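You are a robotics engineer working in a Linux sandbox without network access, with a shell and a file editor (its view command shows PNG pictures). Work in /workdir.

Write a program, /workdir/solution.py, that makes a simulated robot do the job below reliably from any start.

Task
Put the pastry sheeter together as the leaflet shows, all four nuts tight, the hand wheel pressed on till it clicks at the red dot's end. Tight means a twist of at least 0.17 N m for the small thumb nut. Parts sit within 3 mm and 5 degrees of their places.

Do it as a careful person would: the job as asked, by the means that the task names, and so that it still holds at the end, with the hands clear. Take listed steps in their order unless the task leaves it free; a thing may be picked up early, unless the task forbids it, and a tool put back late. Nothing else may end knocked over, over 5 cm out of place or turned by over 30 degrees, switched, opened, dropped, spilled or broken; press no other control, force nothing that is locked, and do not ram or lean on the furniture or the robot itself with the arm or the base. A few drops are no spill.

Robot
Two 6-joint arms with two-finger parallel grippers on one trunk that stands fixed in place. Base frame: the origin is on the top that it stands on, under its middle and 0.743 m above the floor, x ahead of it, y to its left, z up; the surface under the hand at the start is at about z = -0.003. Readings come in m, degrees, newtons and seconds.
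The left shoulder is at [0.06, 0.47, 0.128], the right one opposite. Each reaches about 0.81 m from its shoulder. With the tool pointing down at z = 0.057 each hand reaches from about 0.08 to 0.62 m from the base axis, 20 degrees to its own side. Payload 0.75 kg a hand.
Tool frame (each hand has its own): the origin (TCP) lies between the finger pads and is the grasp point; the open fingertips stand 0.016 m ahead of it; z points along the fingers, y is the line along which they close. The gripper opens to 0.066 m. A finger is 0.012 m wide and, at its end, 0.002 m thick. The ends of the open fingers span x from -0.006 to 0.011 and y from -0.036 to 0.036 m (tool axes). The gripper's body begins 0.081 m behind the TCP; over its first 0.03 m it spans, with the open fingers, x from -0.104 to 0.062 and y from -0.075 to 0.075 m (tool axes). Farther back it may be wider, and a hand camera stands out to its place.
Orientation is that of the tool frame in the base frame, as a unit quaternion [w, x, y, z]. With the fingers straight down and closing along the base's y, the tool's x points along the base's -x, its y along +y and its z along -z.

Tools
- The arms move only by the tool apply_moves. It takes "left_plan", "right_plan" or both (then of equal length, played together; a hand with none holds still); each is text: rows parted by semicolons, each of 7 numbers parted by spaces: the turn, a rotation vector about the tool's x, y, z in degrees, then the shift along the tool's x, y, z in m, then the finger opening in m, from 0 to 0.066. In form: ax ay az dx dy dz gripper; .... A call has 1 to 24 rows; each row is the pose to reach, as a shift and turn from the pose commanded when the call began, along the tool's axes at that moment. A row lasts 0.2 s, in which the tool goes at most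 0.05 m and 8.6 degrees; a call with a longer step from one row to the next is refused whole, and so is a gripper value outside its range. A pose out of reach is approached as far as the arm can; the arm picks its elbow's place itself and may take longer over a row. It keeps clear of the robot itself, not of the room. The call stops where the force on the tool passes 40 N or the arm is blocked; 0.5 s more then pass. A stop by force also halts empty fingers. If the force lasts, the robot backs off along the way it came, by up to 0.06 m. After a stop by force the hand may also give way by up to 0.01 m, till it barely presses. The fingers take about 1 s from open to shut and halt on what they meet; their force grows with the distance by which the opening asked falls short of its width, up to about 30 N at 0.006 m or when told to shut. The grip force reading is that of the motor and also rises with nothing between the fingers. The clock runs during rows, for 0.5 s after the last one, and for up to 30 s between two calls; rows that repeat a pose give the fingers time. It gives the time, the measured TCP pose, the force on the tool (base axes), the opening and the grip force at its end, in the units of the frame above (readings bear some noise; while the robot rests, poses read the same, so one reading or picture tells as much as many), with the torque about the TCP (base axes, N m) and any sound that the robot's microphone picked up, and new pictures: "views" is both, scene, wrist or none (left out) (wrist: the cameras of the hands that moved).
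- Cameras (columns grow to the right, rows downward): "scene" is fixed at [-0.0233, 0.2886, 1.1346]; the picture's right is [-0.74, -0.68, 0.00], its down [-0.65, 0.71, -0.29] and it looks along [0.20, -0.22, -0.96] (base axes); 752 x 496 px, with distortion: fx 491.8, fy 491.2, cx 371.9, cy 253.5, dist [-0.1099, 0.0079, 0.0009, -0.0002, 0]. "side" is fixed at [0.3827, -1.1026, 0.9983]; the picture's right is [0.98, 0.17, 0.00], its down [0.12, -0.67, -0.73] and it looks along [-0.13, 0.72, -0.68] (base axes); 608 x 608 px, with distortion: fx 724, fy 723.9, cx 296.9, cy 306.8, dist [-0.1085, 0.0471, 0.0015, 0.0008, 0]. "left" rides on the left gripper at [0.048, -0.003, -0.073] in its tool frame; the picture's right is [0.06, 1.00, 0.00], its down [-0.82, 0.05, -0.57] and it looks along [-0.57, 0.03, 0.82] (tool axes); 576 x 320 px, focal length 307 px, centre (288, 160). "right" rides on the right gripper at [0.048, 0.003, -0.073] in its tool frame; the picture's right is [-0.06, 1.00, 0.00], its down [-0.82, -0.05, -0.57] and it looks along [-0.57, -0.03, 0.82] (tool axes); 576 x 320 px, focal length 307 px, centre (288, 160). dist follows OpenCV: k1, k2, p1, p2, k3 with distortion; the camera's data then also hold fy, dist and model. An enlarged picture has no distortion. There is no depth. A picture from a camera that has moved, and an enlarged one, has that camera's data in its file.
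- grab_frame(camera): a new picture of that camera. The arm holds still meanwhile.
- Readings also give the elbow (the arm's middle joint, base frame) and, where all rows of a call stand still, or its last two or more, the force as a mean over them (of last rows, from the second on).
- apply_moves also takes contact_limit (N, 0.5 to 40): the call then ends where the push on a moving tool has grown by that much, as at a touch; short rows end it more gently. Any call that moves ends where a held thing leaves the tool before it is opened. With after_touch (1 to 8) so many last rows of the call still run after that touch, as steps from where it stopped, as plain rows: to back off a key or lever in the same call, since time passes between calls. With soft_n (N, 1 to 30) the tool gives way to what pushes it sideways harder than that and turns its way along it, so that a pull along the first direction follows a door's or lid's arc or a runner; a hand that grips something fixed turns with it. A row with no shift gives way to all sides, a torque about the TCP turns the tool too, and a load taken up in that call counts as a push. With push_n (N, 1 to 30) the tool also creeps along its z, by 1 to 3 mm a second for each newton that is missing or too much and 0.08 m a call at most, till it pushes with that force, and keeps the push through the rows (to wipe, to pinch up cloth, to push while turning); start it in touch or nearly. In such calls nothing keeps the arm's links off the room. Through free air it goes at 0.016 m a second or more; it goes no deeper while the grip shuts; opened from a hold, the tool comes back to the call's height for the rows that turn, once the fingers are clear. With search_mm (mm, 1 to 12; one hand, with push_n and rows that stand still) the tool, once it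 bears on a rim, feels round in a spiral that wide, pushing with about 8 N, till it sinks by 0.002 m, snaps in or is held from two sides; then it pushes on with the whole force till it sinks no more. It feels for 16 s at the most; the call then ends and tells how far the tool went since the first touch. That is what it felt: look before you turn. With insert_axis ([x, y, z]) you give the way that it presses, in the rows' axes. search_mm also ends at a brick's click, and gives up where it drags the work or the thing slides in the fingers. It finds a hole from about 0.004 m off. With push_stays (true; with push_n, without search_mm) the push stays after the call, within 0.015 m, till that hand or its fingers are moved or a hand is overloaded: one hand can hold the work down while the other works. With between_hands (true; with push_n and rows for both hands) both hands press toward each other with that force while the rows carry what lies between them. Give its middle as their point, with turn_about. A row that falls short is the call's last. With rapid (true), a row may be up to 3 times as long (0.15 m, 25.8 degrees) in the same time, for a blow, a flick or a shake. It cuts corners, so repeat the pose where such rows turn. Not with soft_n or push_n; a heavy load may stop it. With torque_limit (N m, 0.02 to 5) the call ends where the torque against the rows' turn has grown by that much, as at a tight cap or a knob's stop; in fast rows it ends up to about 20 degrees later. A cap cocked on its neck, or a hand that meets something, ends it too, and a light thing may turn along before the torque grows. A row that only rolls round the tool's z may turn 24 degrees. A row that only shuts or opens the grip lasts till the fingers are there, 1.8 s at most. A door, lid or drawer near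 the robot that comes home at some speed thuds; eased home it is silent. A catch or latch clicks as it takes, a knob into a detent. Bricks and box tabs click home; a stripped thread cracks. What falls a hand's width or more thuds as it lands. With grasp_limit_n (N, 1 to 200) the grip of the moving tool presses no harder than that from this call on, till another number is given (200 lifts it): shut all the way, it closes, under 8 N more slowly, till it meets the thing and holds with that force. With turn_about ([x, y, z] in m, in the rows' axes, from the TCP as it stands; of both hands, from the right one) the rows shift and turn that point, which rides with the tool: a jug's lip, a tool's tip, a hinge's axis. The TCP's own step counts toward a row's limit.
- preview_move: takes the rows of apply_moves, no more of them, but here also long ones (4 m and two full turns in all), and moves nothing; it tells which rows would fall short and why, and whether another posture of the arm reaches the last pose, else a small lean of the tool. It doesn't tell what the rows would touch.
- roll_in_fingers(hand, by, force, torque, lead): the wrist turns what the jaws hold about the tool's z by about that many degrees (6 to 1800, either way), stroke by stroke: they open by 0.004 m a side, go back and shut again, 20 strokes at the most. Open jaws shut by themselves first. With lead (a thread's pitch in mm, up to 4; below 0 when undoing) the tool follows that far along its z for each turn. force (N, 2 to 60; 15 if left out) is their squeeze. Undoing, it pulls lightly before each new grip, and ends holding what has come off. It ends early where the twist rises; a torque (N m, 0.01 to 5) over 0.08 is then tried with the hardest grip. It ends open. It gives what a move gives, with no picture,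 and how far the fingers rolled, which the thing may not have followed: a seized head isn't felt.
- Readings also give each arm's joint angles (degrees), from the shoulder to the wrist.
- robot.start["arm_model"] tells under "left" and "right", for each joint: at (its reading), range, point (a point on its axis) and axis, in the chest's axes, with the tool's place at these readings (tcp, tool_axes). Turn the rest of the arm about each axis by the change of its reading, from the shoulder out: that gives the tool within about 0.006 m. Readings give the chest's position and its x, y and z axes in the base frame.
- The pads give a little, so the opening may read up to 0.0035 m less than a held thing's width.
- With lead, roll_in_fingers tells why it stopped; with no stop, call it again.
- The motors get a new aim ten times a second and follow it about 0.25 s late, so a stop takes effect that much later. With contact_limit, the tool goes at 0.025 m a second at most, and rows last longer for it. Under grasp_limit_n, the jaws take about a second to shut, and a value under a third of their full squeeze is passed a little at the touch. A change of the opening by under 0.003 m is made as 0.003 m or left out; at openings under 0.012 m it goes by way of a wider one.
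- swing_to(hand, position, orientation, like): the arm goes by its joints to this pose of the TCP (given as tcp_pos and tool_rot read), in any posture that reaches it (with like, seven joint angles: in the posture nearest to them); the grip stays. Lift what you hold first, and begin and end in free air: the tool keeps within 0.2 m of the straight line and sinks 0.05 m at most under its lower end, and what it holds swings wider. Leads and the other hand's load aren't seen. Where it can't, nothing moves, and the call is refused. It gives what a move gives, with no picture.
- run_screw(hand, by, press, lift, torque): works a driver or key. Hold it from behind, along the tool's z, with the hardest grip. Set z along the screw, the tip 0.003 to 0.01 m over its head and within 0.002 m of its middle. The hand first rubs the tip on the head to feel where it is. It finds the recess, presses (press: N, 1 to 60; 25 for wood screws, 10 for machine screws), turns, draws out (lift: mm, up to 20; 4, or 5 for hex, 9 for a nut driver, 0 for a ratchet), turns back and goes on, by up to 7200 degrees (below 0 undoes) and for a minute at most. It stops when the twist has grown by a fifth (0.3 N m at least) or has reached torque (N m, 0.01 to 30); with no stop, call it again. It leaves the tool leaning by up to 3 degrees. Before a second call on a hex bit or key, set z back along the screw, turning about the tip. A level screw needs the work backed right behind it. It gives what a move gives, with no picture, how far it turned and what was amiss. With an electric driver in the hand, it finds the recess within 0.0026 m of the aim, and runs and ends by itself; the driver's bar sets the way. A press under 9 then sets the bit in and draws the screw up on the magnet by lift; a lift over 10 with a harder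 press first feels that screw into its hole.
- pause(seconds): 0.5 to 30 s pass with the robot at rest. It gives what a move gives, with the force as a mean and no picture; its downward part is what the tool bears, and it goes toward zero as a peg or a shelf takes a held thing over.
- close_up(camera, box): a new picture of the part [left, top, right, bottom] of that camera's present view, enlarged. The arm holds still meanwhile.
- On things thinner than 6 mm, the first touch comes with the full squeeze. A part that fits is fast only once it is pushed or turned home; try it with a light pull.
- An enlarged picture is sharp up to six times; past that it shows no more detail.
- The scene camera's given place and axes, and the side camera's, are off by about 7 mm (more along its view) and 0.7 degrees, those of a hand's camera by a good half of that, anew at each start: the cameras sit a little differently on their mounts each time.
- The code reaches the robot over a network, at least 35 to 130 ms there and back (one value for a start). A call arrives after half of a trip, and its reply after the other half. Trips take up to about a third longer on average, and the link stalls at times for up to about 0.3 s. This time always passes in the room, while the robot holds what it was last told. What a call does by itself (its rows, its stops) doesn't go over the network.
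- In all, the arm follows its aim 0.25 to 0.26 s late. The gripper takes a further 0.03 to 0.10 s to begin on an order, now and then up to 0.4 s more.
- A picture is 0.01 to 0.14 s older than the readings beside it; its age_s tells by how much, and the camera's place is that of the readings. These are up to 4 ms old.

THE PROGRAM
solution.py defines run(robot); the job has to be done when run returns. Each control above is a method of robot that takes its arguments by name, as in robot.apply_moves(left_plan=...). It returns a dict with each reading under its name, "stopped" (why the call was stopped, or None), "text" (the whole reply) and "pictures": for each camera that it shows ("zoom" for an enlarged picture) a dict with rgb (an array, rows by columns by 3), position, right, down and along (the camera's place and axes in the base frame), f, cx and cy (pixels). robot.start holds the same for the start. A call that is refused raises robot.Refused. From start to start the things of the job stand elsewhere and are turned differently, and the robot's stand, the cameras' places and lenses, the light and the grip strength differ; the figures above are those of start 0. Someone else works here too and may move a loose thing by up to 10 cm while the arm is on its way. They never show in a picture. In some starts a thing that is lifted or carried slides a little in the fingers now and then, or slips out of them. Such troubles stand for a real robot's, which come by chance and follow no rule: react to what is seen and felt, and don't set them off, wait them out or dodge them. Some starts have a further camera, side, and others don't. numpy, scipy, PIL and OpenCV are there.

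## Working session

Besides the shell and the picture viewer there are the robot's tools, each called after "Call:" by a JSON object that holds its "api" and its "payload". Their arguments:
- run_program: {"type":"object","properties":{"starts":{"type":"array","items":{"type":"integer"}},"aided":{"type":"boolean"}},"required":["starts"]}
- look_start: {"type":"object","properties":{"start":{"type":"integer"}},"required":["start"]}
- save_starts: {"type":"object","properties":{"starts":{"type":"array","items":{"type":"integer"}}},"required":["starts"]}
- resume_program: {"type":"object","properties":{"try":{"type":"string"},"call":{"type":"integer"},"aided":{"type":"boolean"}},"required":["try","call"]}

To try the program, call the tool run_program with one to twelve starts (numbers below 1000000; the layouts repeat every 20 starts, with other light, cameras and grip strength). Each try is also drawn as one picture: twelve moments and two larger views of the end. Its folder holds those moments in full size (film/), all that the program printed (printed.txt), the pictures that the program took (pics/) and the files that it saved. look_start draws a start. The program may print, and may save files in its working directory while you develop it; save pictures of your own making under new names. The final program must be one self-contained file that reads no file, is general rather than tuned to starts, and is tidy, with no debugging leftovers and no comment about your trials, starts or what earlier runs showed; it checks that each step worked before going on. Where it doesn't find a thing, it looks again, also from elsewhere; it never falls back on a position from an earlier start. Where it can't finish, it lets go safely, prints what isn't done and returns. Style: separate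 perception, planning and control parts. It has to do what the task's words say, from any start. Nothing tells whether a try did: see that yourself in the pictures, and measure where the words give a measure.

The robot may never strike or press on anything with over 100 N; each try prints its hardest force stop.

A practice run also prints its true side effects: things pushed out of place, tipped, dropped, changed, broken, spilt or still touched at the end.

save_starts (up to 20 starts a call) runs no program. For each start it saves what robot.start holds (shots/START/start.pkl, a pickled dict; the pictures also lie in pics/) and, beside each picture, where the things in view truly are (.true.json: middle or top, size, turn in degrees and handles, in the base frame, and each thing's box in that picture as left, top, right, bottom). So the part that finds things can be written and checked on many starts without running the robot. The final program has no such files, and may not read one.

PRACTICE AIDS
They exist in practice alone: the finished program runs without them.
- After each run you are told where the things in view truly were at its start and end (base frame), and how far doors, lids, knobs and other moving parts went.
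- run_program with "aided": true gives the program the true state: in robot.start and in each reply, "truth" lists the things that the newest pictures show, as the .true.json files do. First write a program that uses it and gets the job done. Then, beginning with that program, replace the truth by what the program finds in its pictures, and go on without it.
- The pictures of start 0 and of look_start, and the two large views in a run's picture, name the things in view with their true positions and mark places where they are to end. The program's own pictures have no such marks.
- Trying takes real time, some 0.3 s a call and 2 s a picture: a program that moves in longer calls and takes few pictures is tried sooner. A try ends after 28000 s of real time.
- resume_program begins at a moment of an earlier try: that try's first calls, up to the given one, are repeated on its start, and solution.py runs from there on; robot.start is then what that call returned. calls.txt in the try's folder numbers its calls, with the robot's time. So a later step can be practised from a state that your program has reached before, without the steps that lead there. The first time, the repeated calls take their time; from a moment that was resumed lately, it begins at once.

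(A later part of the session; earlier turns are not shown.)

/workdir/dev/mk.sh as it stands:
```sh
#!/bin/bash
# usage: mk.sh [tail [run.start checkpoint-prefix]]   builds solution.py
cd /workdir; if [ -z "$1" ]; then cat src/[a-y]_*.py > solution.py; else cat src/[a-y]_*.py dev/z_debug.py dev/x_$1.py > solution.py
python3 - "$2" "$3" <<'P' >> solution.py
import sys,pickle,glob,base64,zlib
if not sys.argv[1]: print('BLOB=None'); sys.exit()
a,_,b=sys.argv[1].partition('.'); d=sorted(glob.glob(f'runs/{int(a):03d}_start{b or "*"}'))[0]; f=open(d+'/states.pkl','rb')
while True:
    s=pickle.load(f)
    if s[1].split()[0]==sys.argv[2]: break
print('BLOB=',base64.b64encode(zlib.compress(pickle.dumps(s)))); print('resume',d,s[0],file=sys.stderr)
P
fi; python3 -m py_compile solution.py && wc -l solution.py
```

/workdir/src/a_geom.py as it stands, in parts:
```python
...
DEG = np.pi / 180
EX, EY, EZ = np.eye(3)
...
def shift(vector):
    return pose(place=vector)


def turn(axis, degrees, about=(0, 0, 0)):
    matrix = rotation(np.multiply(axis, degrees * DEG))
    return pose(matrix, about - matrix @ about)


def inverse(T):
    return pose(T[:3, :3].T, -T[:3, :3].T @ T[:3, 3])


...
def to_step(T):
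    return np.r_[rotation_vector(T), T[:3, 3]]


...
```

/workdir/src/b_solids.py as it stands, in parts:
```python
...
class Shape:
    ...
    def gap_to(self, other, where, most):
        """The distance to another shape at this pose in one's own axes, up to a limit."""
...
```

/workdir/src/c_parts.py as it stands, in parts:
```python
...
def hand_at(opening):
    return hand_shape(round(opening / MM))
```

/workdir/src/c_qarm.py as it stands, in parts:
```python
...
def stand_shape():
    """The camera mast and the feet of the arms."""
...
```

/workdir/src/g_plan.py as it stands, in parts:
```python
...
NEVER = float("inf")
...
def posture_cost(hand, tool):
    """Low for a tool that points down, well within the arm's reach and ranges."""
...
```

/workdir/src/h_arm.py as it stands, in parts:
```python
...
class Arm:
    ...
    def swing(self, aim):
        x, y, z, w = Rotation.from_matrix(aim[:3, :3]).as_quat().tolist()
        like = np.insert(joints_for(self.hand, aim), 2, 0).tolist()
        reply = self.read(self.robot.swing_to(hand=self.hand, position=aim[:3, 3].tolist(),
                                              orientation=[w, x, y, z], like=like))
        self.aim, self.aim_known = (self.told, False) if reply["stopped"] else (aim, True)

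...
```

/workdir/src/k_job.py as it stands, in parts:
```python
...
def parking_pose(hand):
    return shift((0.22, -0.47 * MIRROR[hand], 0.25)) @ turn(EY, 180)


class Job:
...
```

View /workdir/dev/m.png

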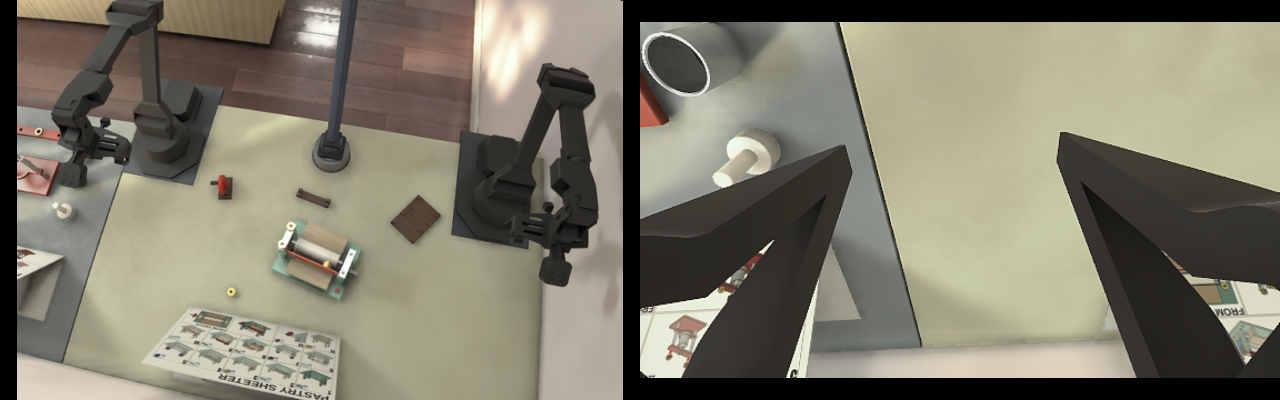

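```bash
cd /workdir && cat > dev/x_prev.py <<'E'
def run(robot):
    import re
    job=Job(robot); ch=np.random.default_rng(1); out=[]
    for h in ('right','left'): job.arms[h].swing(parking_pose(h))
    arm=job.arms['left']; st=stand_shape()
    for centre,home in (((0,0),(.2,.2)),((.06,.47),(.3,.35))):
      arm.swing(shift((*home,.15))@turn(EZ,-50)@turn(EY,180)); n=0
      while n<(150 if centre[0]==0 else 60):
        az=ch.uniform(-50,130) if centre[0]==0 else ch.uniform(-110,10); d=turn(EZ,az)[:3,0]
        R=turn(EZ,ch.uniform(-200,100))@turn(EY,180+ch.choice([0,0,-20,20,-35,35])); z=ch.choice([.02,.02,.05,.12])
        P=[shift(np.r_[centre,z]+d*r)@R for r in np.arange(.3,.03,-.015)]
        P=[T for T in itertools.takewhile(lambda T:posture_cost('left',T)<NEVER,itertools.dropwhile(lambda T:posture_cost('left',T)==NEVER,P))]
        if len(P)<5 or hand_at(.04).gap_to(st,inverse(P[0]),.06)<.04: continue
        n+=1; rows='; '.join(' '.join(f'{v:.5f}' for v in (*(to_step(inverse(arm.aim)@T)/(DEG,DEG,DEG,1,1,1)),.04)) for T in P)
        try: out.append((centre,P,robot.preview_move(left_plan=rows)['text']))
        except robot.Refused as e: out.append((centre,P,str(e)))
    pickle.dump(out,open('prev.pkl','wb')); print(out[0][2][:500])
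E
dev/mk.sh prev
```

```text
2790 solution.py
```

Call:
{"api": "run_program", "payload": {"starts": [20], "aided": true}}

```text
start 20: the program ran to its end; ended at 19 s after 214 calls; force stops 0; side effects: none; picture: runs/039_start20/film.png
truly, at the start (base frame, m): sheeter frame middle [0.304, 0.019, 0.057], turned 77.0 degrees; flour pan middle [0.368, 0.251, 0.003], turned 101.0 degrees; brass bearing middle [0.403, -0.157, 0.005], turned -148.0 degrees; brass bearing middle [0.226, -0.429, 0.005], turned -28.0 degrees; blue gap block middle [0.141, -0.154, 0.015], turned 168.0 degrees; blue gap block middle [0.263, -0.53, 0.015], turned 116.0 degrees; black bearing middle [0.543, -0.331, 0.008], turned 10.0 degrees; black bearing middle [0.407, -0.314, 0.008], turned 71.0 degrees; steel drive roller middle [0.111, 0.271, 0.019], turned -34.0 degrees; white upper roller middle [0.171, 0.242, 0.019], turned 146.0 degrees; clamp bar middle [0.307, -0.167, 0.002], turned -83.0 degrees; feed board middle [0.48, 0.247, 0.02], turned 91.0 degrees; clamp bar middle [0.461, -0.159, 0.002], turned -179.0 degrees; feed board middle [0.362, 0.475, 0.02], turned -165.0 degrees; finger guard middle [0.141, -0.023, 0.019], turned -101.0 degrees; small thumb nut middle [0.335, -0.232, 0.004], turned -125.0 degrees
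truly, at the end (base frame, m): sheeter frame middle [0.304, 0.019, 0.057], turned 77.0 degrees; flour pan middle [0.368, 0.251, 0.003], turned 101.0 degrees; brass bearing middle [0.403, -0.157, 0.005], turned -148.0 degrees; brass bearing middle [0.226, -0.429, 0.005], turned -28.0 degrees; blue gap block middle [0.141, -0.154, 0.015], turned 168.0 degrees; blue gap block middle [0.263, -0.53, 0.015], turned 116.0 degrees; black bearing middle [0.543, -0.331, 0.008], turned 10.0 degrees; black bearing middle [0.407, -0.314, 0.008], turned 71.0 degrees; steel drive roller middle [0.111, 0.271, 0.019], turned -34.0 degrees; white upper roller middle [0.171, 0.242, 0.019], turned 146.0 degrees; clamp bar middle [0.307, -0.167, 0.002], turned -83.0 degrees; feed board middle [0.48, 0.247, 0.02], turned 91.0 degrees; clamp bar middle [0.461, -0.159, 0.002], turned -179.0 degrees; feed board middle [0.362, 0.475, 0.02], turned -165.0 degrees; finger guard middle [0.141, -0.023, 0.019], turned -101.0 degrees; small thumb nut middle [0.335, -0.232, 0.004], turned -125.0 degrees
every row is in reach
```

```bash
cd /workdir && ls src dev && wc -l src/* && cat dev/mk.sh && cat dev/x_go.py && cat dev/x_prev.py
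```

```text
dev:
ed.py
exp_head.py
kin.py
last.py
layouts.py
layouts.txt
lg.sh
lib.py
m.png
m2.png
m3.png
mk.sh
mont.py
sc0.png
sc1.png
sc2.png
sc3.png
sc4.png
sizes.py
sm.py
t1.py
t10.py
t11.py
t12.py
t13.py
t14.py
t15.py
t16.py
t17.py
t18.py
t19.py
t2.pkl
t2.py
t20.py
t21.py
t22.py
t23.py
t24.py
t3.py
t4.py
t5.py
t6.py
t7.py
t8.py
t9.py
tw.sh
vc.py
vf.py
x_cal.py
x_go.py
x_nut.py
x_prev.py
x_survey.py
x_tw.py
x_tw2.py
x_wob.py
z_debug.py

src:
a_geom.py
b_solids.py
c_parts.py
c_qarm.py
c_rkit.py
d_track.py
e_find.py
f_calib.py
f_eyes.py
g_plan.py
h_arm.py
i_hand.py
k_job.py
   136 src/a_geom.py
   190 src/b_solids.py
   162 src/c_parts.py
    88 src/c_qarm.py
   199 src/c_rkit.py
   300 src/d_track.py
   173 src/e_find.py
   102 src/f_calib.py
   277 src/f_eyes.py
   424 src/g_plan.py
   172 src/h_arm.py
   266 src/i_hand.py
   177 src/k_job.py
  2666 total
#!/bin/bash
# usage: mk.sh [tail [run.start checkpoint-prefix]]   builds solution.py
cd /workdir; if [ -z "$1" ]; then cat src/[a-y]_*.py > solution.py; else cat src/[a-y]_*.py dev/z_debug.py dev/x_$1.py > solution.py
python3 - "$2" "$3" <<'P' >> solution.py
import sys,pickle,glob,base64,zlib
if not sys.argv[1]: print('BLOB=None'); sys.exit()
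a,_,b=sys.argv[1].partition('.'); d=sorted(glob.glob(f'runs/{int(a):03d}_start{b or "*"}'))[0]; f=open(d+'/states.pkl','rb')
while True:
    s=pickle.load(f)
    if s[1].split()[0]==sys.argv[2]: break
print('BLOB=',base64.b64encode(zlib.compress(pickle.dumps(s)))); print('resume',d,s[0],file=sys.stderr)
P
fi; python3 -m py_compile solution.py && wc -l solution.py
def run(robot):
    robot=Spy(robot)
    try:
        if BLOB: job=restore(robot,BLOB)
        else:
            job=Job(robot); job.get_ready(); checkpoint(job,'survey')
        w=job.world
        steps=[(kind,w.kit.sized(seat)) for kind,part in PARTS.items() for seat in part.seats]
        for kind,seat in steps[len(w.seated):18]:
            job.fit(kind,seat); checkpoint(job,f'{len(w.seated)} {kind}')
    except Exception: log(traceback.format_exc())
def run(robot):
    import re
    job=Job(robot); ch=np.random.default_rng(1); out=[]
    for h in ('right','left'): job.arms[h].swing(parking_pose(h))
    arm=job.arms['left']; st=stand_shape()
    for centre,home in (((0,0),(.2,.2)),((.06,.47),(.3,.35))):
      arm.swing(shift((*home,.15))@turn(EZ,-50)@turn(EY,180)); n=0
      while n<(150 if centre[0]==0 else 60):
        az=ch.uniform(-50,130) if centre[0]==0 else ch.uniform(-110,10); d=turn(EZ,az)[:3,0]
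        R=turn(EZ,ch.uniform(-200,100))@turn(EY,180+ch.choice([0,0,-20,20,-35,35])); z=ch.choice([.02,.02,.05,.12])
        P=[shift(np.r_[centre,z]+d*r)@R for r in np.arange(.3,.03,-.015)]
        P=[T for T in itertools.takewhile(lambda T:posture_cost('left',T)<NEVER,itertools.dropwhile(lambda T:posture_cost('left',T)==NEVER,P))]
        if len(P)<5 or hand_at(.04).gap_to(st,inverse(P[0]),.06)<.04: continue
        n+=1; rows='; '.join(' '.join(f'{v:.5f}' for v in (*(to_step(inverse(arm.aim)@T)/(DEG,DEG,DEG,1,1,1)),.04)) for T in P)
        try: out.append((centre,P,robot.preview_move(left_plan=rows)['text']))
        except robot.Refused as e: out.append((centre,P,str(e)))
    pickle.dump(out,open('prev.pkl','wb')); print(out[0][2][:500])
```

```bash
cd /workdir && cat src/i_hand.py
```

```text
UNITS = np.array([DEG] * 3 + [MM] * 3)
STUD_TIP, PITCH = 6.2, 1.0      # how far a nut travels in all and in a turn, mm
TIGHTENING = (0.34, 0.28, 0.24, 0.21, 0.19, 0.18, 0.175)    # N m; the fingers slip at about the second


class Handler:
    """One arm at work on parts, steered by its camera."""

    def __init__(self, arm, other, eyes):
        self.arm, self.hand, self.other, self.eyes, self.world = arm, arm.hand, other, eyes, eyes.world
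        self.frame = None       # by this arm's reckoning
        self.twin = SAME        # how the held part is to be turned against its seat
        self.hold_doubt = self.watch = None

    def room(self):
        return Room(self.world, more=self.other.bodies())

    def hold(self):
        """The hold to plan from: the intended one, unless the load has slipped."""
        arm = self.arm
        far, degrees = gap(arm.hold, inverse(arm.grip.tool))
        as_meant = far < 2.5 * MM and degrees < 5
        return Hold(self.hand, arm.grip if as_meant else replace(arm.grip, tool=inverse(arm.hold)))

    def get_clear(self):
        """Raises the hand till it and its load stand free."""
        arm, room = self.arm, Room(self.world)
        for far in np.arange(0, 0.16, 0.01):
            tool = raised(self.hand, arm.tool, far)
            if room.clearance(tool, WIDEST, arm.load) > 8 * MM:
                break
        if far:
            arm.move(tool, pace=0.006, touching=True)
        if not arm.held and arm.opening < WIDEST:
            arm.set_fingers(WIDEST)

    def grasp(self, step, doubt, short_of):
        """Closes in on a thing by sight, and shuts the fingers on it."""
        arm, thing, grip = self.arm, step.thing, step.grip
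        seen = self.eyes.sight(arm, thing, doubt)
        for back, play, tries in ((0.035, 2.0, 2), (0.012, 2.5, 2), (0, 1.1, 4)):
            for _ in range(tries):
                arm.move(short_of(seen @ grip.tool, back), pace=0.006)
                seen = self.eyes.sight(arm, thing, doubt, seen)
                if gap(arm.tool, short_of(seen @ grip.tool, back))[0] < play * MM:
                    break
        hold = grip.squared(inverse(arm.tool) @ seen)
        arm.set_fingers(0.0)
        if not max(grip.width - 5 * MM, 0.3 * MM) < arm.width < grip.width + 3 * MM:
            arm.set_fingers(step.opening)
            raise Setback(f"the fingers did not close on the {thing.kind} as they should")
        self.world.forget(thing)
        arm.held, arm.grip, arm.hold, self.frame = thing, grip, hold, self.world.frame.where

    def pick_up(self, step):
        arm, thing = self.arm, step.thing
        thing.where = step.where
        arm.set_fingers(step.opening)
        arm.travel(self.room(), backed_off(self.hand, thing.where @ step.grip.tool, 0.04))
        self.grasp(step, lying_doubt(thing, 3), functools.partial(backed_off, self.hand))
        arm.move(raised(self.hand, arm.tool, 0.03), pace=0.008)
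        self.check_hold()

    def offer(self, step):
        self.arm.travel(self.room(), step.where @ inverse(self.arm.hold))
        self.check_hold()
        step.thing.where = self.arm.tool @ self.arm.hold

    def take_over(self, step):
        arm, giver, thing = self.arm, self.other, step.thing
        arm.set_fingers(step.opening)
        room = Room(self.world, more=giver.bodies(berth=5 * MM) + [(thing.shape, thing.where, 3 * MM)])
        arm.travel(room, drawn_back(thing.where @ step.grip.tool, 0.04))
        self.grasp(step, spread(2, 3), drawn_back)
        giver.let_go(8 * MM)
        giver.move(drawn_back(giver.tool, 0.04), pace=0.008)
        self.check_hold()

    def own_view(self):
        """The load as this hand's camera sees it, in the tool's axes."""
        arm = self.arm
        picture, frame = self.eyes.whole(self.hand, arm.mount), inverse(arm.tool) @ self.frame
        return View(picture, arm.held.shape,
                    fingers_in(picture, arm) + [(shape, frame @ T, 0.5 * MM) for shape, T in self.world.assembly()])

    def slipped(self):
        """What is known of the hold if the load may have slid or swivelled, and how much wider to search."""
        pads = inverse(self.arm.hold) @ shift(0.5 * FINGERTIP)
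        return (Belief(self.arm.grip.squared(self.arm.hold), carried(pads, spread((1.2, 5, 1.2), (2, 0.6, 2)))),
                carried(pads, spread((0, 5, 0), (2, 0, 3))))

    def check_hold(self):
        view = self.own_view()
        belief = view.refine(*self.slipped())
        self.arm.hold, self.hold_doubt = belief.where, belief.doubt
        return view.picture

    def set_down(self, step):
        arm, spot = self.arm, step.where
        arm.travel(self.room(), raised(self.hand, spot @ inverse(arm.hold), 0.025))
        self.check_hold()
        arm.settle(shift(5 * MM * EZ) @ spot @ inverse(arm.hold))
        arm.move(shift(-2 * MM * EZ) @ spot @ inverse(arm.hold), pace=0.002, touching=True)
        step.thing.where = levelled(arm.tool @ arm.hold, spot)
        arm.let_go(step.opening - step.grip.width)
        self.world.loose.append(step.thing)
        arm.move(backed_off(self.hand, arm.tool, 0.04))

    def post_watch(self, way, play):
        """Brings the other hand to where it sees the held part well at these poses in the frame."""
        arm, world = self.arm, self.world
        picture = self.check_hold()
        scenes = [(self.frame @ T @ self.twin, arm.bodies(self.tool_for(T), 0.03)) for T in way]
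        tool = lookout(Room(world, margin=0.01), self.other, picture, arm.held.shape, scenes, UNITS * play,
                       self.hold_doubt + spread(0.2, 0.5))
        if tool is None:
            raise Setback("the other hand finds no place to watch from")
        self.other.travel(Room(world, more=arm.bodies()), tool)
        self.watch = Watch(self.eyes, self.other)

    def in_the_way(self):
        return [(hand_at(self.arm.width), inverse(self.frame) @ self.arm.tool, 1.5 * MM)]

    def measure(self, millimetres=1.2):
        """Where the held part is in the frame, by both hands' cameras.

        Either it sits in the fingers as before, or it has slipped as one of the cameras
        suggests; the account that suits both pictures best is taken."""
        arm, own = self.arm, self.own_view()
        frame = self.eyes.sight_frame(arm, [own.picture.taken_from(arm.tool @ arm.mount)], self.frame, millimetres)
        tool = inverse(frame.where) @ arm.tool
        side = self.watch.look(arm.held, tool @ arm.hold, [(hand_at(arm.width), tool, 1.5 * MM)])
        watched = functools.partial(side.refine, origin=tool, unsure=spread(0.1, 0.15) + carried(
            inverse(tool @ arm.hold), 2 * frame.covariance))
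        stayed = watched(Belief(arm.hold, self.hold_doubt + spread(0.15, 0.08)), spread(1, 1.5))
        stayed.score += own.refine(Belief(stayed.where, spread(0.1, 0.1))).score + 0.06
        best = max(stayed, watched(own.refine(*self.slipped())), key=lambda belief: belief.score)
        led = watched(*self.slipped())
        if led.score > 0.3 and max(np.divide(gap(led.where, best.where), (1 * MM, 2))) > 1:
            checked = own.refine(Belief(led.where, 2 * led.doubt + spread(0.3, 0.3)))
            best = max(best, watched(checked), key=lambda belief: belief.score)
        arm.hold, self.hold_doubt = best.where, best.doubt
        where = tool @ arm.hold @ from_step(best.rest)
        self.frame = arm.tool @ arm.hold @ inverse(where)
        return where

    def tool_for(self, goal):
        return self.frame @ goal @ self.twin @ inverse(self.arm.hold)

    def bring(self, goal, pace=0.005, **options):
        """Moves the held part to a pose in the frame; gives by how much it is off."""
        self.arm.move(self.tool_for(goal), pace=pace, **options)
        return to_step(inverse(goal) @ self.measure() @ inverse(self.twin)) / UNITS

    def steer(self, goal, play, tries=3):
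        for index in range(tries):
            if (np.abs(self.bring(goal)) < np.multiply(play, 1 + 0.3 * index)).all():
                return

    def lower(self, top, end):
        """Lowers the held part. Where it catches on a rim, it is eased off and aimed a
        little the other way. Gives its error at the end."""
        length = gap(top, end)[0] / MM
        depth, step, aside = 0.0, 7.0, np.zeros(3)
        for _ in range(24):
            aim = min(depth + step, length)
            error = self.bring(between(top, end, aim / length) @ shift(aside * MM), 0.003, touching=True)
            reached = aim - error[5]
            if reached > length - 2 or (aim == length and reached > max(12, length - 6)):
                return error
            if error[5] < 3.5 or reached > max(depth + 3, 8):
                depth, step, aside = reached, 15.0 if reached > 6 else 7.0, aside * (reached < 6)
            else:
                depth, step = reached - 3, 7.0
                aside = np.clip(-0.5 * (error[3:] + aside), -0.7, 0.7) * (1, 1, 0)
                self.bring(between(top, end, depth / length) @ shift(aside * MM), touching=True)
        raise Setback(f"the {self.arm.held.kind} does not go in")

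    def line_up(self, step, further=()):
        """Brings the held part to just clear of its seat; gives that pose."""
        part = PARTS[step.thing.kind]
        self.frame, self.twin = self.world.frame.where, step.twin
        way = [step.where @ self.world.kit.sized(T) for T in part.way]
        self.arm.travel(self.room(), self.tool_for(way[0]))
        self.post_watch(way + [step.where @ T for T in (part.short_by(step.drop), *further)], part.play)
        self.measure(2.5)
        for goal in way[:-1]:
            self.steer(goal, np.multiply(part.play, 1.5) + 1)
        self.steer(way[-1], part.play)
        return way[-1]

    def examine(self, thing, doubt):
        """Measures where a part sits in the frame; gives how well the picture agrees."""
        view = self.watch.look(thing, thing.where, self.in_the_way())
        belief = view.refine(Belief(thing.where, doubt), spread(1.5, 2))
        thing.where = belief.where
        return belief.score

    def leave(self, where):
        """Lets go of the part, which now sits here in the frame."""
        self.arm.held.where = where
        self.world.seated.append(self.arm.held)
        self.arm.let_go(5 * MM)

    def drop_in(self, step):
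        arm, thing, seat = self.arm, step.thing, step.where @ step.twin
        top, end = self.line_up(step), step.where @ PARTS[thing.kind].short_by(step.drop)
        self.lower(top, end)
        self.leave(seat)
        arm.move(raised(self.hand, arm.tool, gap(top, end)[0] + 0.02), pace=0.01)
        arm.set_fingers(WIDEST)
        self.examine(thing, spread(1.5, (1, 1.5, 2)))

    def perch(self, seat):
        """Sets the nut on the tip of its stud; gives its pose there."""
        tip = seat @ self.world.kit.sized(at(0, 0, STUD_TIP))
        for _ in range(4):
            self.steer(tip @ at(0, 0, 2), PARTS["nut"].play)
            error = self.bring(tip @ at(0, 0, -1.5), 0.002, touching=True) - (0, 0, 0, 0, 0, 1.5)
            if (np.abs(error) < (3, 3, 180, 0.8, 0.8, 0.8)).all():
                return tip
        raise Setback("the nut does not sit squarely on its stud")

    def twist(self, nut, span, torque):
        """One stroke on a nut; tells whether the twist rose to this torque."""
        arm = self.arm
        tools = [self.tool_for(nut.where @ at(0, 0, -0.5, yaw)) for yaw in np.linspace(0, -span, int(span / 6.7) + 2)]
        if arm.opening:
            arm.move(*tools[int(np.argmin([gap(arm.tool, T)[1] for T in tools]))::-1])
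            arm.set_fingers(0.0)
        if arm.width < arm.grip.width - 5 * MM:
            self.world.forget(nut)
            raise Setback("the nut is no longer on its stud")
        stopped = arm.move(*tools[1:], touching=True, torque_limit=torque)
        nut.where = nut.where @ at(0, 0, -PITCH * gap(arm.tool, tools[0])[1] / 360)
        arm.let_go(6 * MM)
        return "torque" in (stopped or "")

    def nut_height(self, nut, seat):
        """Looks how far a nut still has to go, in mm."""
        self.examine(nut, spread(0.5, (0.3, 0.3, 1.5)))
        height = max(0, (nut.where - seat)[2, 3] / MM)
        nut.where = seat @ at(0, 0, height)
        self.frame = self.eyes.sight_frame(self.arm, [self.eyes.hand_picture(self.arm)], self.frame, 0.8).where
        return height

    def screw_on(self, step):
        arm, nut, seat = self.arm, step.thing, step.where
        self.frame, self.twin = self.world.frame.where, step.twin
        first, last = widest_stroke(Room(self.world), self.hand, lambda yaw: self.tool_for(seat @ at(0, 0, 0, yaw)),
                                    wider(arm.width, 8 * MM))
        span = first - last
        self.line_up(replace(step, twin=turn(EZ, first) @ step.twin), [turn(EZ, -span / 2), turn(EZ, -span)])
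        nut.where, arm.held = self.perch(seat), None
        self.world.seated.append(nut)
        for count in range(int(2 * 360 * STUD_TIP / PITCH / span)):
            stiff = self.twist(nut, span, 0.13)
            if (stiff or count % 4 == 0) and self.nut_height(nut, seat) < 0.8 and stiff:
                break
        nut.fast = any(self.twist(nut, min(span, 50), torque) for torque in TIGHTENING) and self.nut_height(nut, seat) < 1.5
        arm.move(backed_off(self.hand, arm.tool, 0.04))

    def seat(self, step):
        {"nut": self.screw_on}.get(step.thing.kind, self.drop_in)(step)
```

```bash
cd /workdir && cat src/k_job.py src/h_arm.py
```

```text
# =============================================================================
# The job
# =============================================================================

MOST_STRIKING_FIRST = ("white roller", "board", "pan", "guard", "wheel", "blue block", "nut", "brass bearing",
                       "black bearing", "bar", "steel roller")


def parking_pose(hand):
    return shift((0.22, -0.47 * MIRROR[hand], 0.25)) @ turn(EY, 180)


class Job:
    def __init__(self, robot):
        self.robot, self.world = robot, World()
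        self.arms = {hand: Arm(robot, hand) for hand in HANDS}
        self.eyes = Eyes(robot, self.world, self.arms)
        self.handlers = {hand: Handler(arm, self.arms[OTHER[hand]], self.eyes) for hand, arm in self.arms.items()}

    def park(self, arm, room=None):
        if gap(arm.tool, parking_pose(arm.hand))[0] > 0.05:
            arm.travel(room or Room(self.world, more=self.arms[OTHER[arm.hand]].bodies()), parking_pose(arm.hand))

    def calibrate(self):
        """Looks at the frame from several postures of each arm."""
        world, eyes = self.world, self.eyes
        for arm in self.arms.values():
            wide = eyes.hand_picture(arm)
            tips = [moved(arm.tool, corners[corners[:, 2] > 0]) for corners in fingertips(round(arm.width / MM)).corners]
            arm.mount = true_mount([eyes.close_to(arm, wide, tip, 50) for tip in tips], arm.mount, arm.width)
        for hand in sorted(HANDS, key=lambda hand: MIRROR[hand] * self.arms[hand].tool[1, 3]):
            self.arms[hand].swing(parking_pose(hand))
        overview = eyes.find_frame()
        calibration = Calibration(world.kit, world.frame.where, overview)
        room = Room(world, margin=0.025)
        room.level += 0.08
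        target = moved(world.frame.where, world.frame.shape.middle)
        for arm in self.arms.values():
            postures = [joints_for(arm.hand, T) for distance in (0.32, 0.24)
                        for T in viewpoints(room, arm.hand, arm.mount, target, [distance])]
            for joints in spread_out(postures, 7):
                arm.travel(room, forward(arm.hand, joints))
                calibration.add(arm, eyes.whole(arm.hand, SAME))
            self.park(arm, room)
        calibration.finish(world, self.arms)
        for name in eyes.corrections:
            eyes.true_up(name, eyes.overview(name))

    def get_ready(self):
        self.calibrate()
        search, leaflet = self.overview(), self.world.leaflet
        if leaflet:
            leaflet.where, leaflet.doubt = search.grounded(self.eyes.corrections["scene"] @ leaflet.where, SAME), 6.0
        self.take_stock(search, MOST_STRIKING_FIRST, False)
        for kind in filter(self.world.missing, MOST_STRIKING_FIRST):
            self.look_for(kind)

    def aloft(self):
        """The room for a hand that keeps above whatever may lie on the table."""
        room = Room(self.world, margin=0.005)
        room.level += 0.06
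        return room

    def use(self, hand):
        for other in self.arms.values():
            if other.hand != hand:
                self.park(other)
        return self.arms[hand]

    def look_at(self, point, distances, count=2):
        """Brings a hand's camera to bear on a point, from another side each time."""
        room = self.aloft()
        options = [(posture_cost(hand, T), hand, T) for hand, arm in self.arms.items()
                   for T in itertools.islice(viewpoints(room, hand, arm.mount, point, distances), 25)]
        used = []
        for _ in range(count if options else 0):
            _, hand, tool = min(options, key=lambda option: option[0] + sum(
                np.divide(gap(self.arms[option[1]].tool, option[2]), (1, 200)))
                + sum(max(0, 3 - gap(T, option[2])[1] / 20) for T in used))
            used.append(tool)
            self.use(hand).travel(room, tool)
            yield self.arms[hand]

    def inspect(self, things):
        """Takes a closer look at what was seen from afar; gives what is truly there."""
        distances = 0.2 + 0.6 * things[0].shape.radius + np.array([0, 0.06])
        arms = self.look_at(np.mean([thing.middle for thing in things], 0), distances)
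        return self.eyes.identify(arms, things) if things[1:] else self.eyes.recognise(arms, things[0])

    def overview(self, name="scene"):
        for arm in self.arms.values():
            self.park(arm)
        return self.eyes.overview(name)

    def take_stock(self, search, kinds, any_face):
        """Finds the parts of these kinds that are not accounted for."""
        world = self.world
        for shape, where, _ in world.bodies():
            search.rule_out(shape, where)
        for kind in filter(world.missing, kinds):
            for things in itertools.islice(self.eyes.candidates(search, kind, any_face), world.missing(kind) + 2):
                for thing in self.inspect(things):
                    (world.stands if thing.kind in STANDS else world.loose).append(thing)
                    search.rule_out(thing.shape, thing.where)
                if not world.missing(kind):
                    break

    def searches(self, kind):
        """Views of the table in which a lost part may be, the likeliest first."""
        world = self.world
        search = self.overview()
        search.rule_out(world.frame.shape, world.frame.where)
        for thing in [thing for thing in world.loose + world.stands if self.eyes.is_gone(search, thing)]:
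            world.forget(thing)
        yield search
        last = np.r_[world.last_seen.get(kind, world.frame.middle)[:2], world.level]
        for arm in self.look_at(last, (0.26, 0.32)):
            yield self.eyes.survey(arm, last)
        if "side" in self.eyes.corrections:
            yield self.overview("side")
        grid = np.array(list(itertools.product((0.02, 0.26, 0.5), (-0.48, -0.24, 0, 0.24, 0.48), [world.level])))
        for point in sorted(grid, key=lambda point: np.linalg.norm(point - last)):
            for arm in self.look_at(point, (0.28, 0.34), 1):
                yield self.eyes.survey(arm, point)

    def look_for(self, kind):
        for index, search in enumerate(self.searches(kind)):
            self.take_stock(search, [kind] if index else MOST_STRIKING_FIRST, True)
            if not self.world.missing(kind):
                return

    def holder(self):
        return next((handler for handler in self.handlers.values() if handler.arm.held), None)

    def plan(self, kind, seat):
        world, holder = self.world, self.holder()
        if holder:
            thing, hold = holder.arm.held, holder.hold()
            return next_step(world, [(thing, hold)], seat) or parking_step(world, thing, hold)
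        if world.missing(kind):
            self.look_for(kind)
        return next_step(world, [(thing, thing.where) for thing in world.loose if thing.kind == kind], seat)

    def carry_out(self, step):
        handler, partner = self.handlers[step.hand], self.handlers[OTHER[step.hand]]
        if step.action == "take over":
            self.use(partner.hand)
            partner.offer(step)
        else:
            self.use(step.hand)
        {"pick up": handler.pick_up, "set down": handler.set_down, "take over": handler.take_over,
         "seat": handler.seat}[step.action](step)

    def recover(self, step):
        """Takes note of a step that has failed, and gets the hands clear."""
        world = self.world
        world.mishaps.append(step.tool(world))
        world.last_seen[step.thing.kind] = self.arms[step.hand].tool[:3, 3]
        for handler in self.handlers.values():
            handler.get_clear()

    def fit(self, kind, seat):
        """Takes a part to its seat step by step, planning anew after each."""
        self.world.mishaps.clear()
        for _ in range(30):
            step = self.plan(kind, seat)
            if step is None:
                raise Setback(f"there is no {kind} that a hand can bring to its place")
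            try:
                self.carry_out(step)
                if step.action == "seat":
                    return
            except Setback:
                self.recover(step)
        raise Setback(f"the {kind} could not be fitted")


# =============================================================================
# Control
# =============================================================================

class Setback(Exception):
    """A step did not work; it may be worth another go."""


class Lag:
    """Learns by how much each joint must be over-commanded against weight and friction."""

    def __init__(self):
        self.factors = np.array([(0, 0, 0.24, 0), (0, -0.14, 0.1, 0.08), (0, -0.16, 0.25, 0.08),
                                 (0, -0.8, 0.2, 0), (0, -0.5, 0.15, 0), (0, 0, 0.42, 0)])
        self.covariance = np.tile(np.diag([0.15, 0.02, 0.06, 0.012]) ** 2, (6, 1, 1))

    @staticmethod
    def terms(torques, senses):
        return np.c_[np.ones(6), torques, senses, senses * np.abs(torques)]

    def expected(self, torques, senses):
        return (self.terms(torques, senses) * self.factors).sum(1)

    def forget(self, degrees):
        self.covariance[:, 0, 0] += degrees ** 2

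    def learn(self, torques, senses, lags):
        misses = np.clip(lags - self.expected(torques, senses), -1, 1) * (senses != 0)
        for joint in np.flatnonzero(misses):
            terms = self.terms(torques, senses)[joint]
            gain = self.covariance[joint] @ terms
            variance = terms @ gain + 0.15 ** 2
            self.factors[joint] += gain * misses[joint] / variance
            self.covariance[joint] -= np.outer(gain, gain) / variance


class Arm:
    """One arm: where its tool truly is, and moves that get it where it is wanted."""

    def __init__(self, robot, hand):
        self.robot, self.hand = robot, hand
        self.offsets, self.flex = np.zeros(6), np.zeros(6)
        self.lag = Lag()
        self.held = self.grip = self.hold = None    # the thing in the fingers; hold is its pose in the tool
        self.read(robot.start)
        self.aim, self.aim_known, self.opening = self.told, False, WIDEST
        self.mount = inverse(self.told) @ Picture(robot.start["pictures"][hand]).told

    def read(self, reply):
        w, x, y, z = reply[f"{self.hand}_tool_rot"]
        self.told = pose(Rotation.from_quat([x, y, z, w]).as_matrix(), reply[f"{self.hand}_tcp_pos"])
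        self.readings = joints_for(self.hand, self.told)
        self.torques = gravity_torques(self.hand, self.readings)
        self.width = reply[f"{self.hand}_gripper_width"]
        self.force = np.array(reply[f"{self.hand}_ft_force"])
        self.moment = np.array(reply[f"{self.hand}_moment"])
        self.reply = reply
        return reply

    @property
    def joints(self):
        return self.readings + self.offsets + self.flex * self.torques

    @property
    def tool(self):
        return forward(self.hand, self.joints)

    @property
    def load(self):
        return self.held and (self.held.shape, self.hold)

    def bodies(self, tool=None, berth=0.02):
        """The arm as an obstacle for the other one."""
        tool = self.tool if tool is None else tool
        return [(hand_at(self.width), tool, berth), (arm_shape(self.hand, joints_for(self.hand, tool)), SAME, berth)]

    def swing(self, aim):
        x, y, z, w = Rotation.from_matrix(aim[:3, :3]).as_quat().tolist()
        like = np.insert(joints_for(self.hand, aim), 2, 0).tolist()
        reply = self.read(self.robot.swing_to(hand=self.hand, position=aim[:3, 3].tolist(),
                                              orientation=[w, x, y, z], like=like))
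        self.aim, self.aim_known = (self.told, False) if reply["stopped"] else (aim, True)

    def send(self, aims, **options):
        """Commands these poses as rows; gives why the arm stopped early, if it did."""
        rows, last = [], self.aim
        for aim in aims:
            count = int(max(np.divide(gap(last, aim), (0.048, 8.3)))) + 1
            rows += [between(last, aim, (index + 1) / count) for index in range(count)]
            last = aim
        for first in range(0, len(rows), 24):
            batch = rows[first:first + 24]
            steps = [to_step(inverse(self.aim) @ aim) / (DEG, DEG, DEG, 1, 1, 1) for aim in batch]
            plan = "; ".join(" ".join(f"{value:.6f}" for value in (*step, self.opening)) for step in steps)
            reply = self.read(self.robot.apply_moves(**{f"{self.hand}_plan": plan}, **options))
            stopped = reply["stopped"] or ("out of reach" if "out of reach" in reply["text"] else None)
            self.aim = batch[-1]
            if stopped:
                self.lose_aim()
            self.check_load()
            if stopped:
                return stopped
        return None

    def check_load(self):
        if self.held and self.width < max(self.grip.width - 6 * MM, 0.3 * MM):
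            kind, self.held = self.held.kind, None
            raise Setback(f"the {kind} has slipped out of the fingers")

    def lose_aim(self):
        self.aim = forward(self.hand, self.readings + self.lag.expected(self.torques, np.zeros(6)))
        self.aim_known = False
        self.lag.forget(0.5)

    def follow(self, path, touching=False, **options):
        """Goes through true joint angles, one set a row."""
        start, aims = self.joints, []
        for before, joints in zip([start] + path, path):
            senses = np.sign(joints - before) * (np.abs(joints - before) * len(path) > 0.06)
            torques = gravity_torques(self.hand, joints)
            aimed = joints - self.offsets - self.flex * torques + self.lag.expected(torques, senses)
            aims.append(forward(self.hand, np.clip(aimed, LOWEST + 0.5, HIGHEST - 0.5)))
        stopped = self.send(aims + aims[-1:], **options)
        self.lag.forget(min(0.015 + 0.002 * np.abs(path[-1] - start).max(), 0.08))
        if not (stopped or touching):
            self.lag.learn(torques, senses, aimed - self.readings)
        return stopped

    def move(self, *tools, pace=0.015, **options):
        """Takes the tool along straight lines through these poses."""
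        path, last = [], self.tool
        for tool in tools:
            count = int(max(np.divide(gap(last, tool), (pace, 7)))) + 1
            path += [between(last, tool, (index + 1) / count) for index in range(count)]
            last = tool
        return self.follow([joints_for(self.hand, T) for T in path], **options)

    def settle(self, tool, tolerance=1.0 * MM, tries=4):
        """Moves till the readings say that the tool is there."""
        for _ in range(tries):
            far, degrees = gap(self.tool, tool)
            if far < tolerance and degrees < 1:
                return
            self.move(tool)

    def travel(self, room, goal):
        """Goes to a pose round everything that stands in the way."""
        if not self.aim_known:
            self.swing(self.aim)
        for effort in ((30, 12 * MM), (120, 6 * MM)):
            postures = route(room, self.hand, self.tool, goal, max(self.width, self.opening), self.load, *effort)
            if postures is not None:
                break
        else:
            raise Setback("there is no free way for the arm")
        path = [self.joints]
        for joints in postures:
            path += joint_steps(self.hand, path[-1], joints, 0.025 if self.held else 0.035)
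            path.insert(-1, 0.3 * path[-2] + 0.7 * joints)
        if self.follow(path[1:]):
            raise Setback("the arm was stopped on its way")

    def set_fingers(self, opening):
        self.opening = opening
        self.send([self.aim] * 2)
        self.lag.forget(0.08)

    def let_go(self, by):
        self.set_fingers(wider(self.width, by + 2 * MM))
        self.held = None
```

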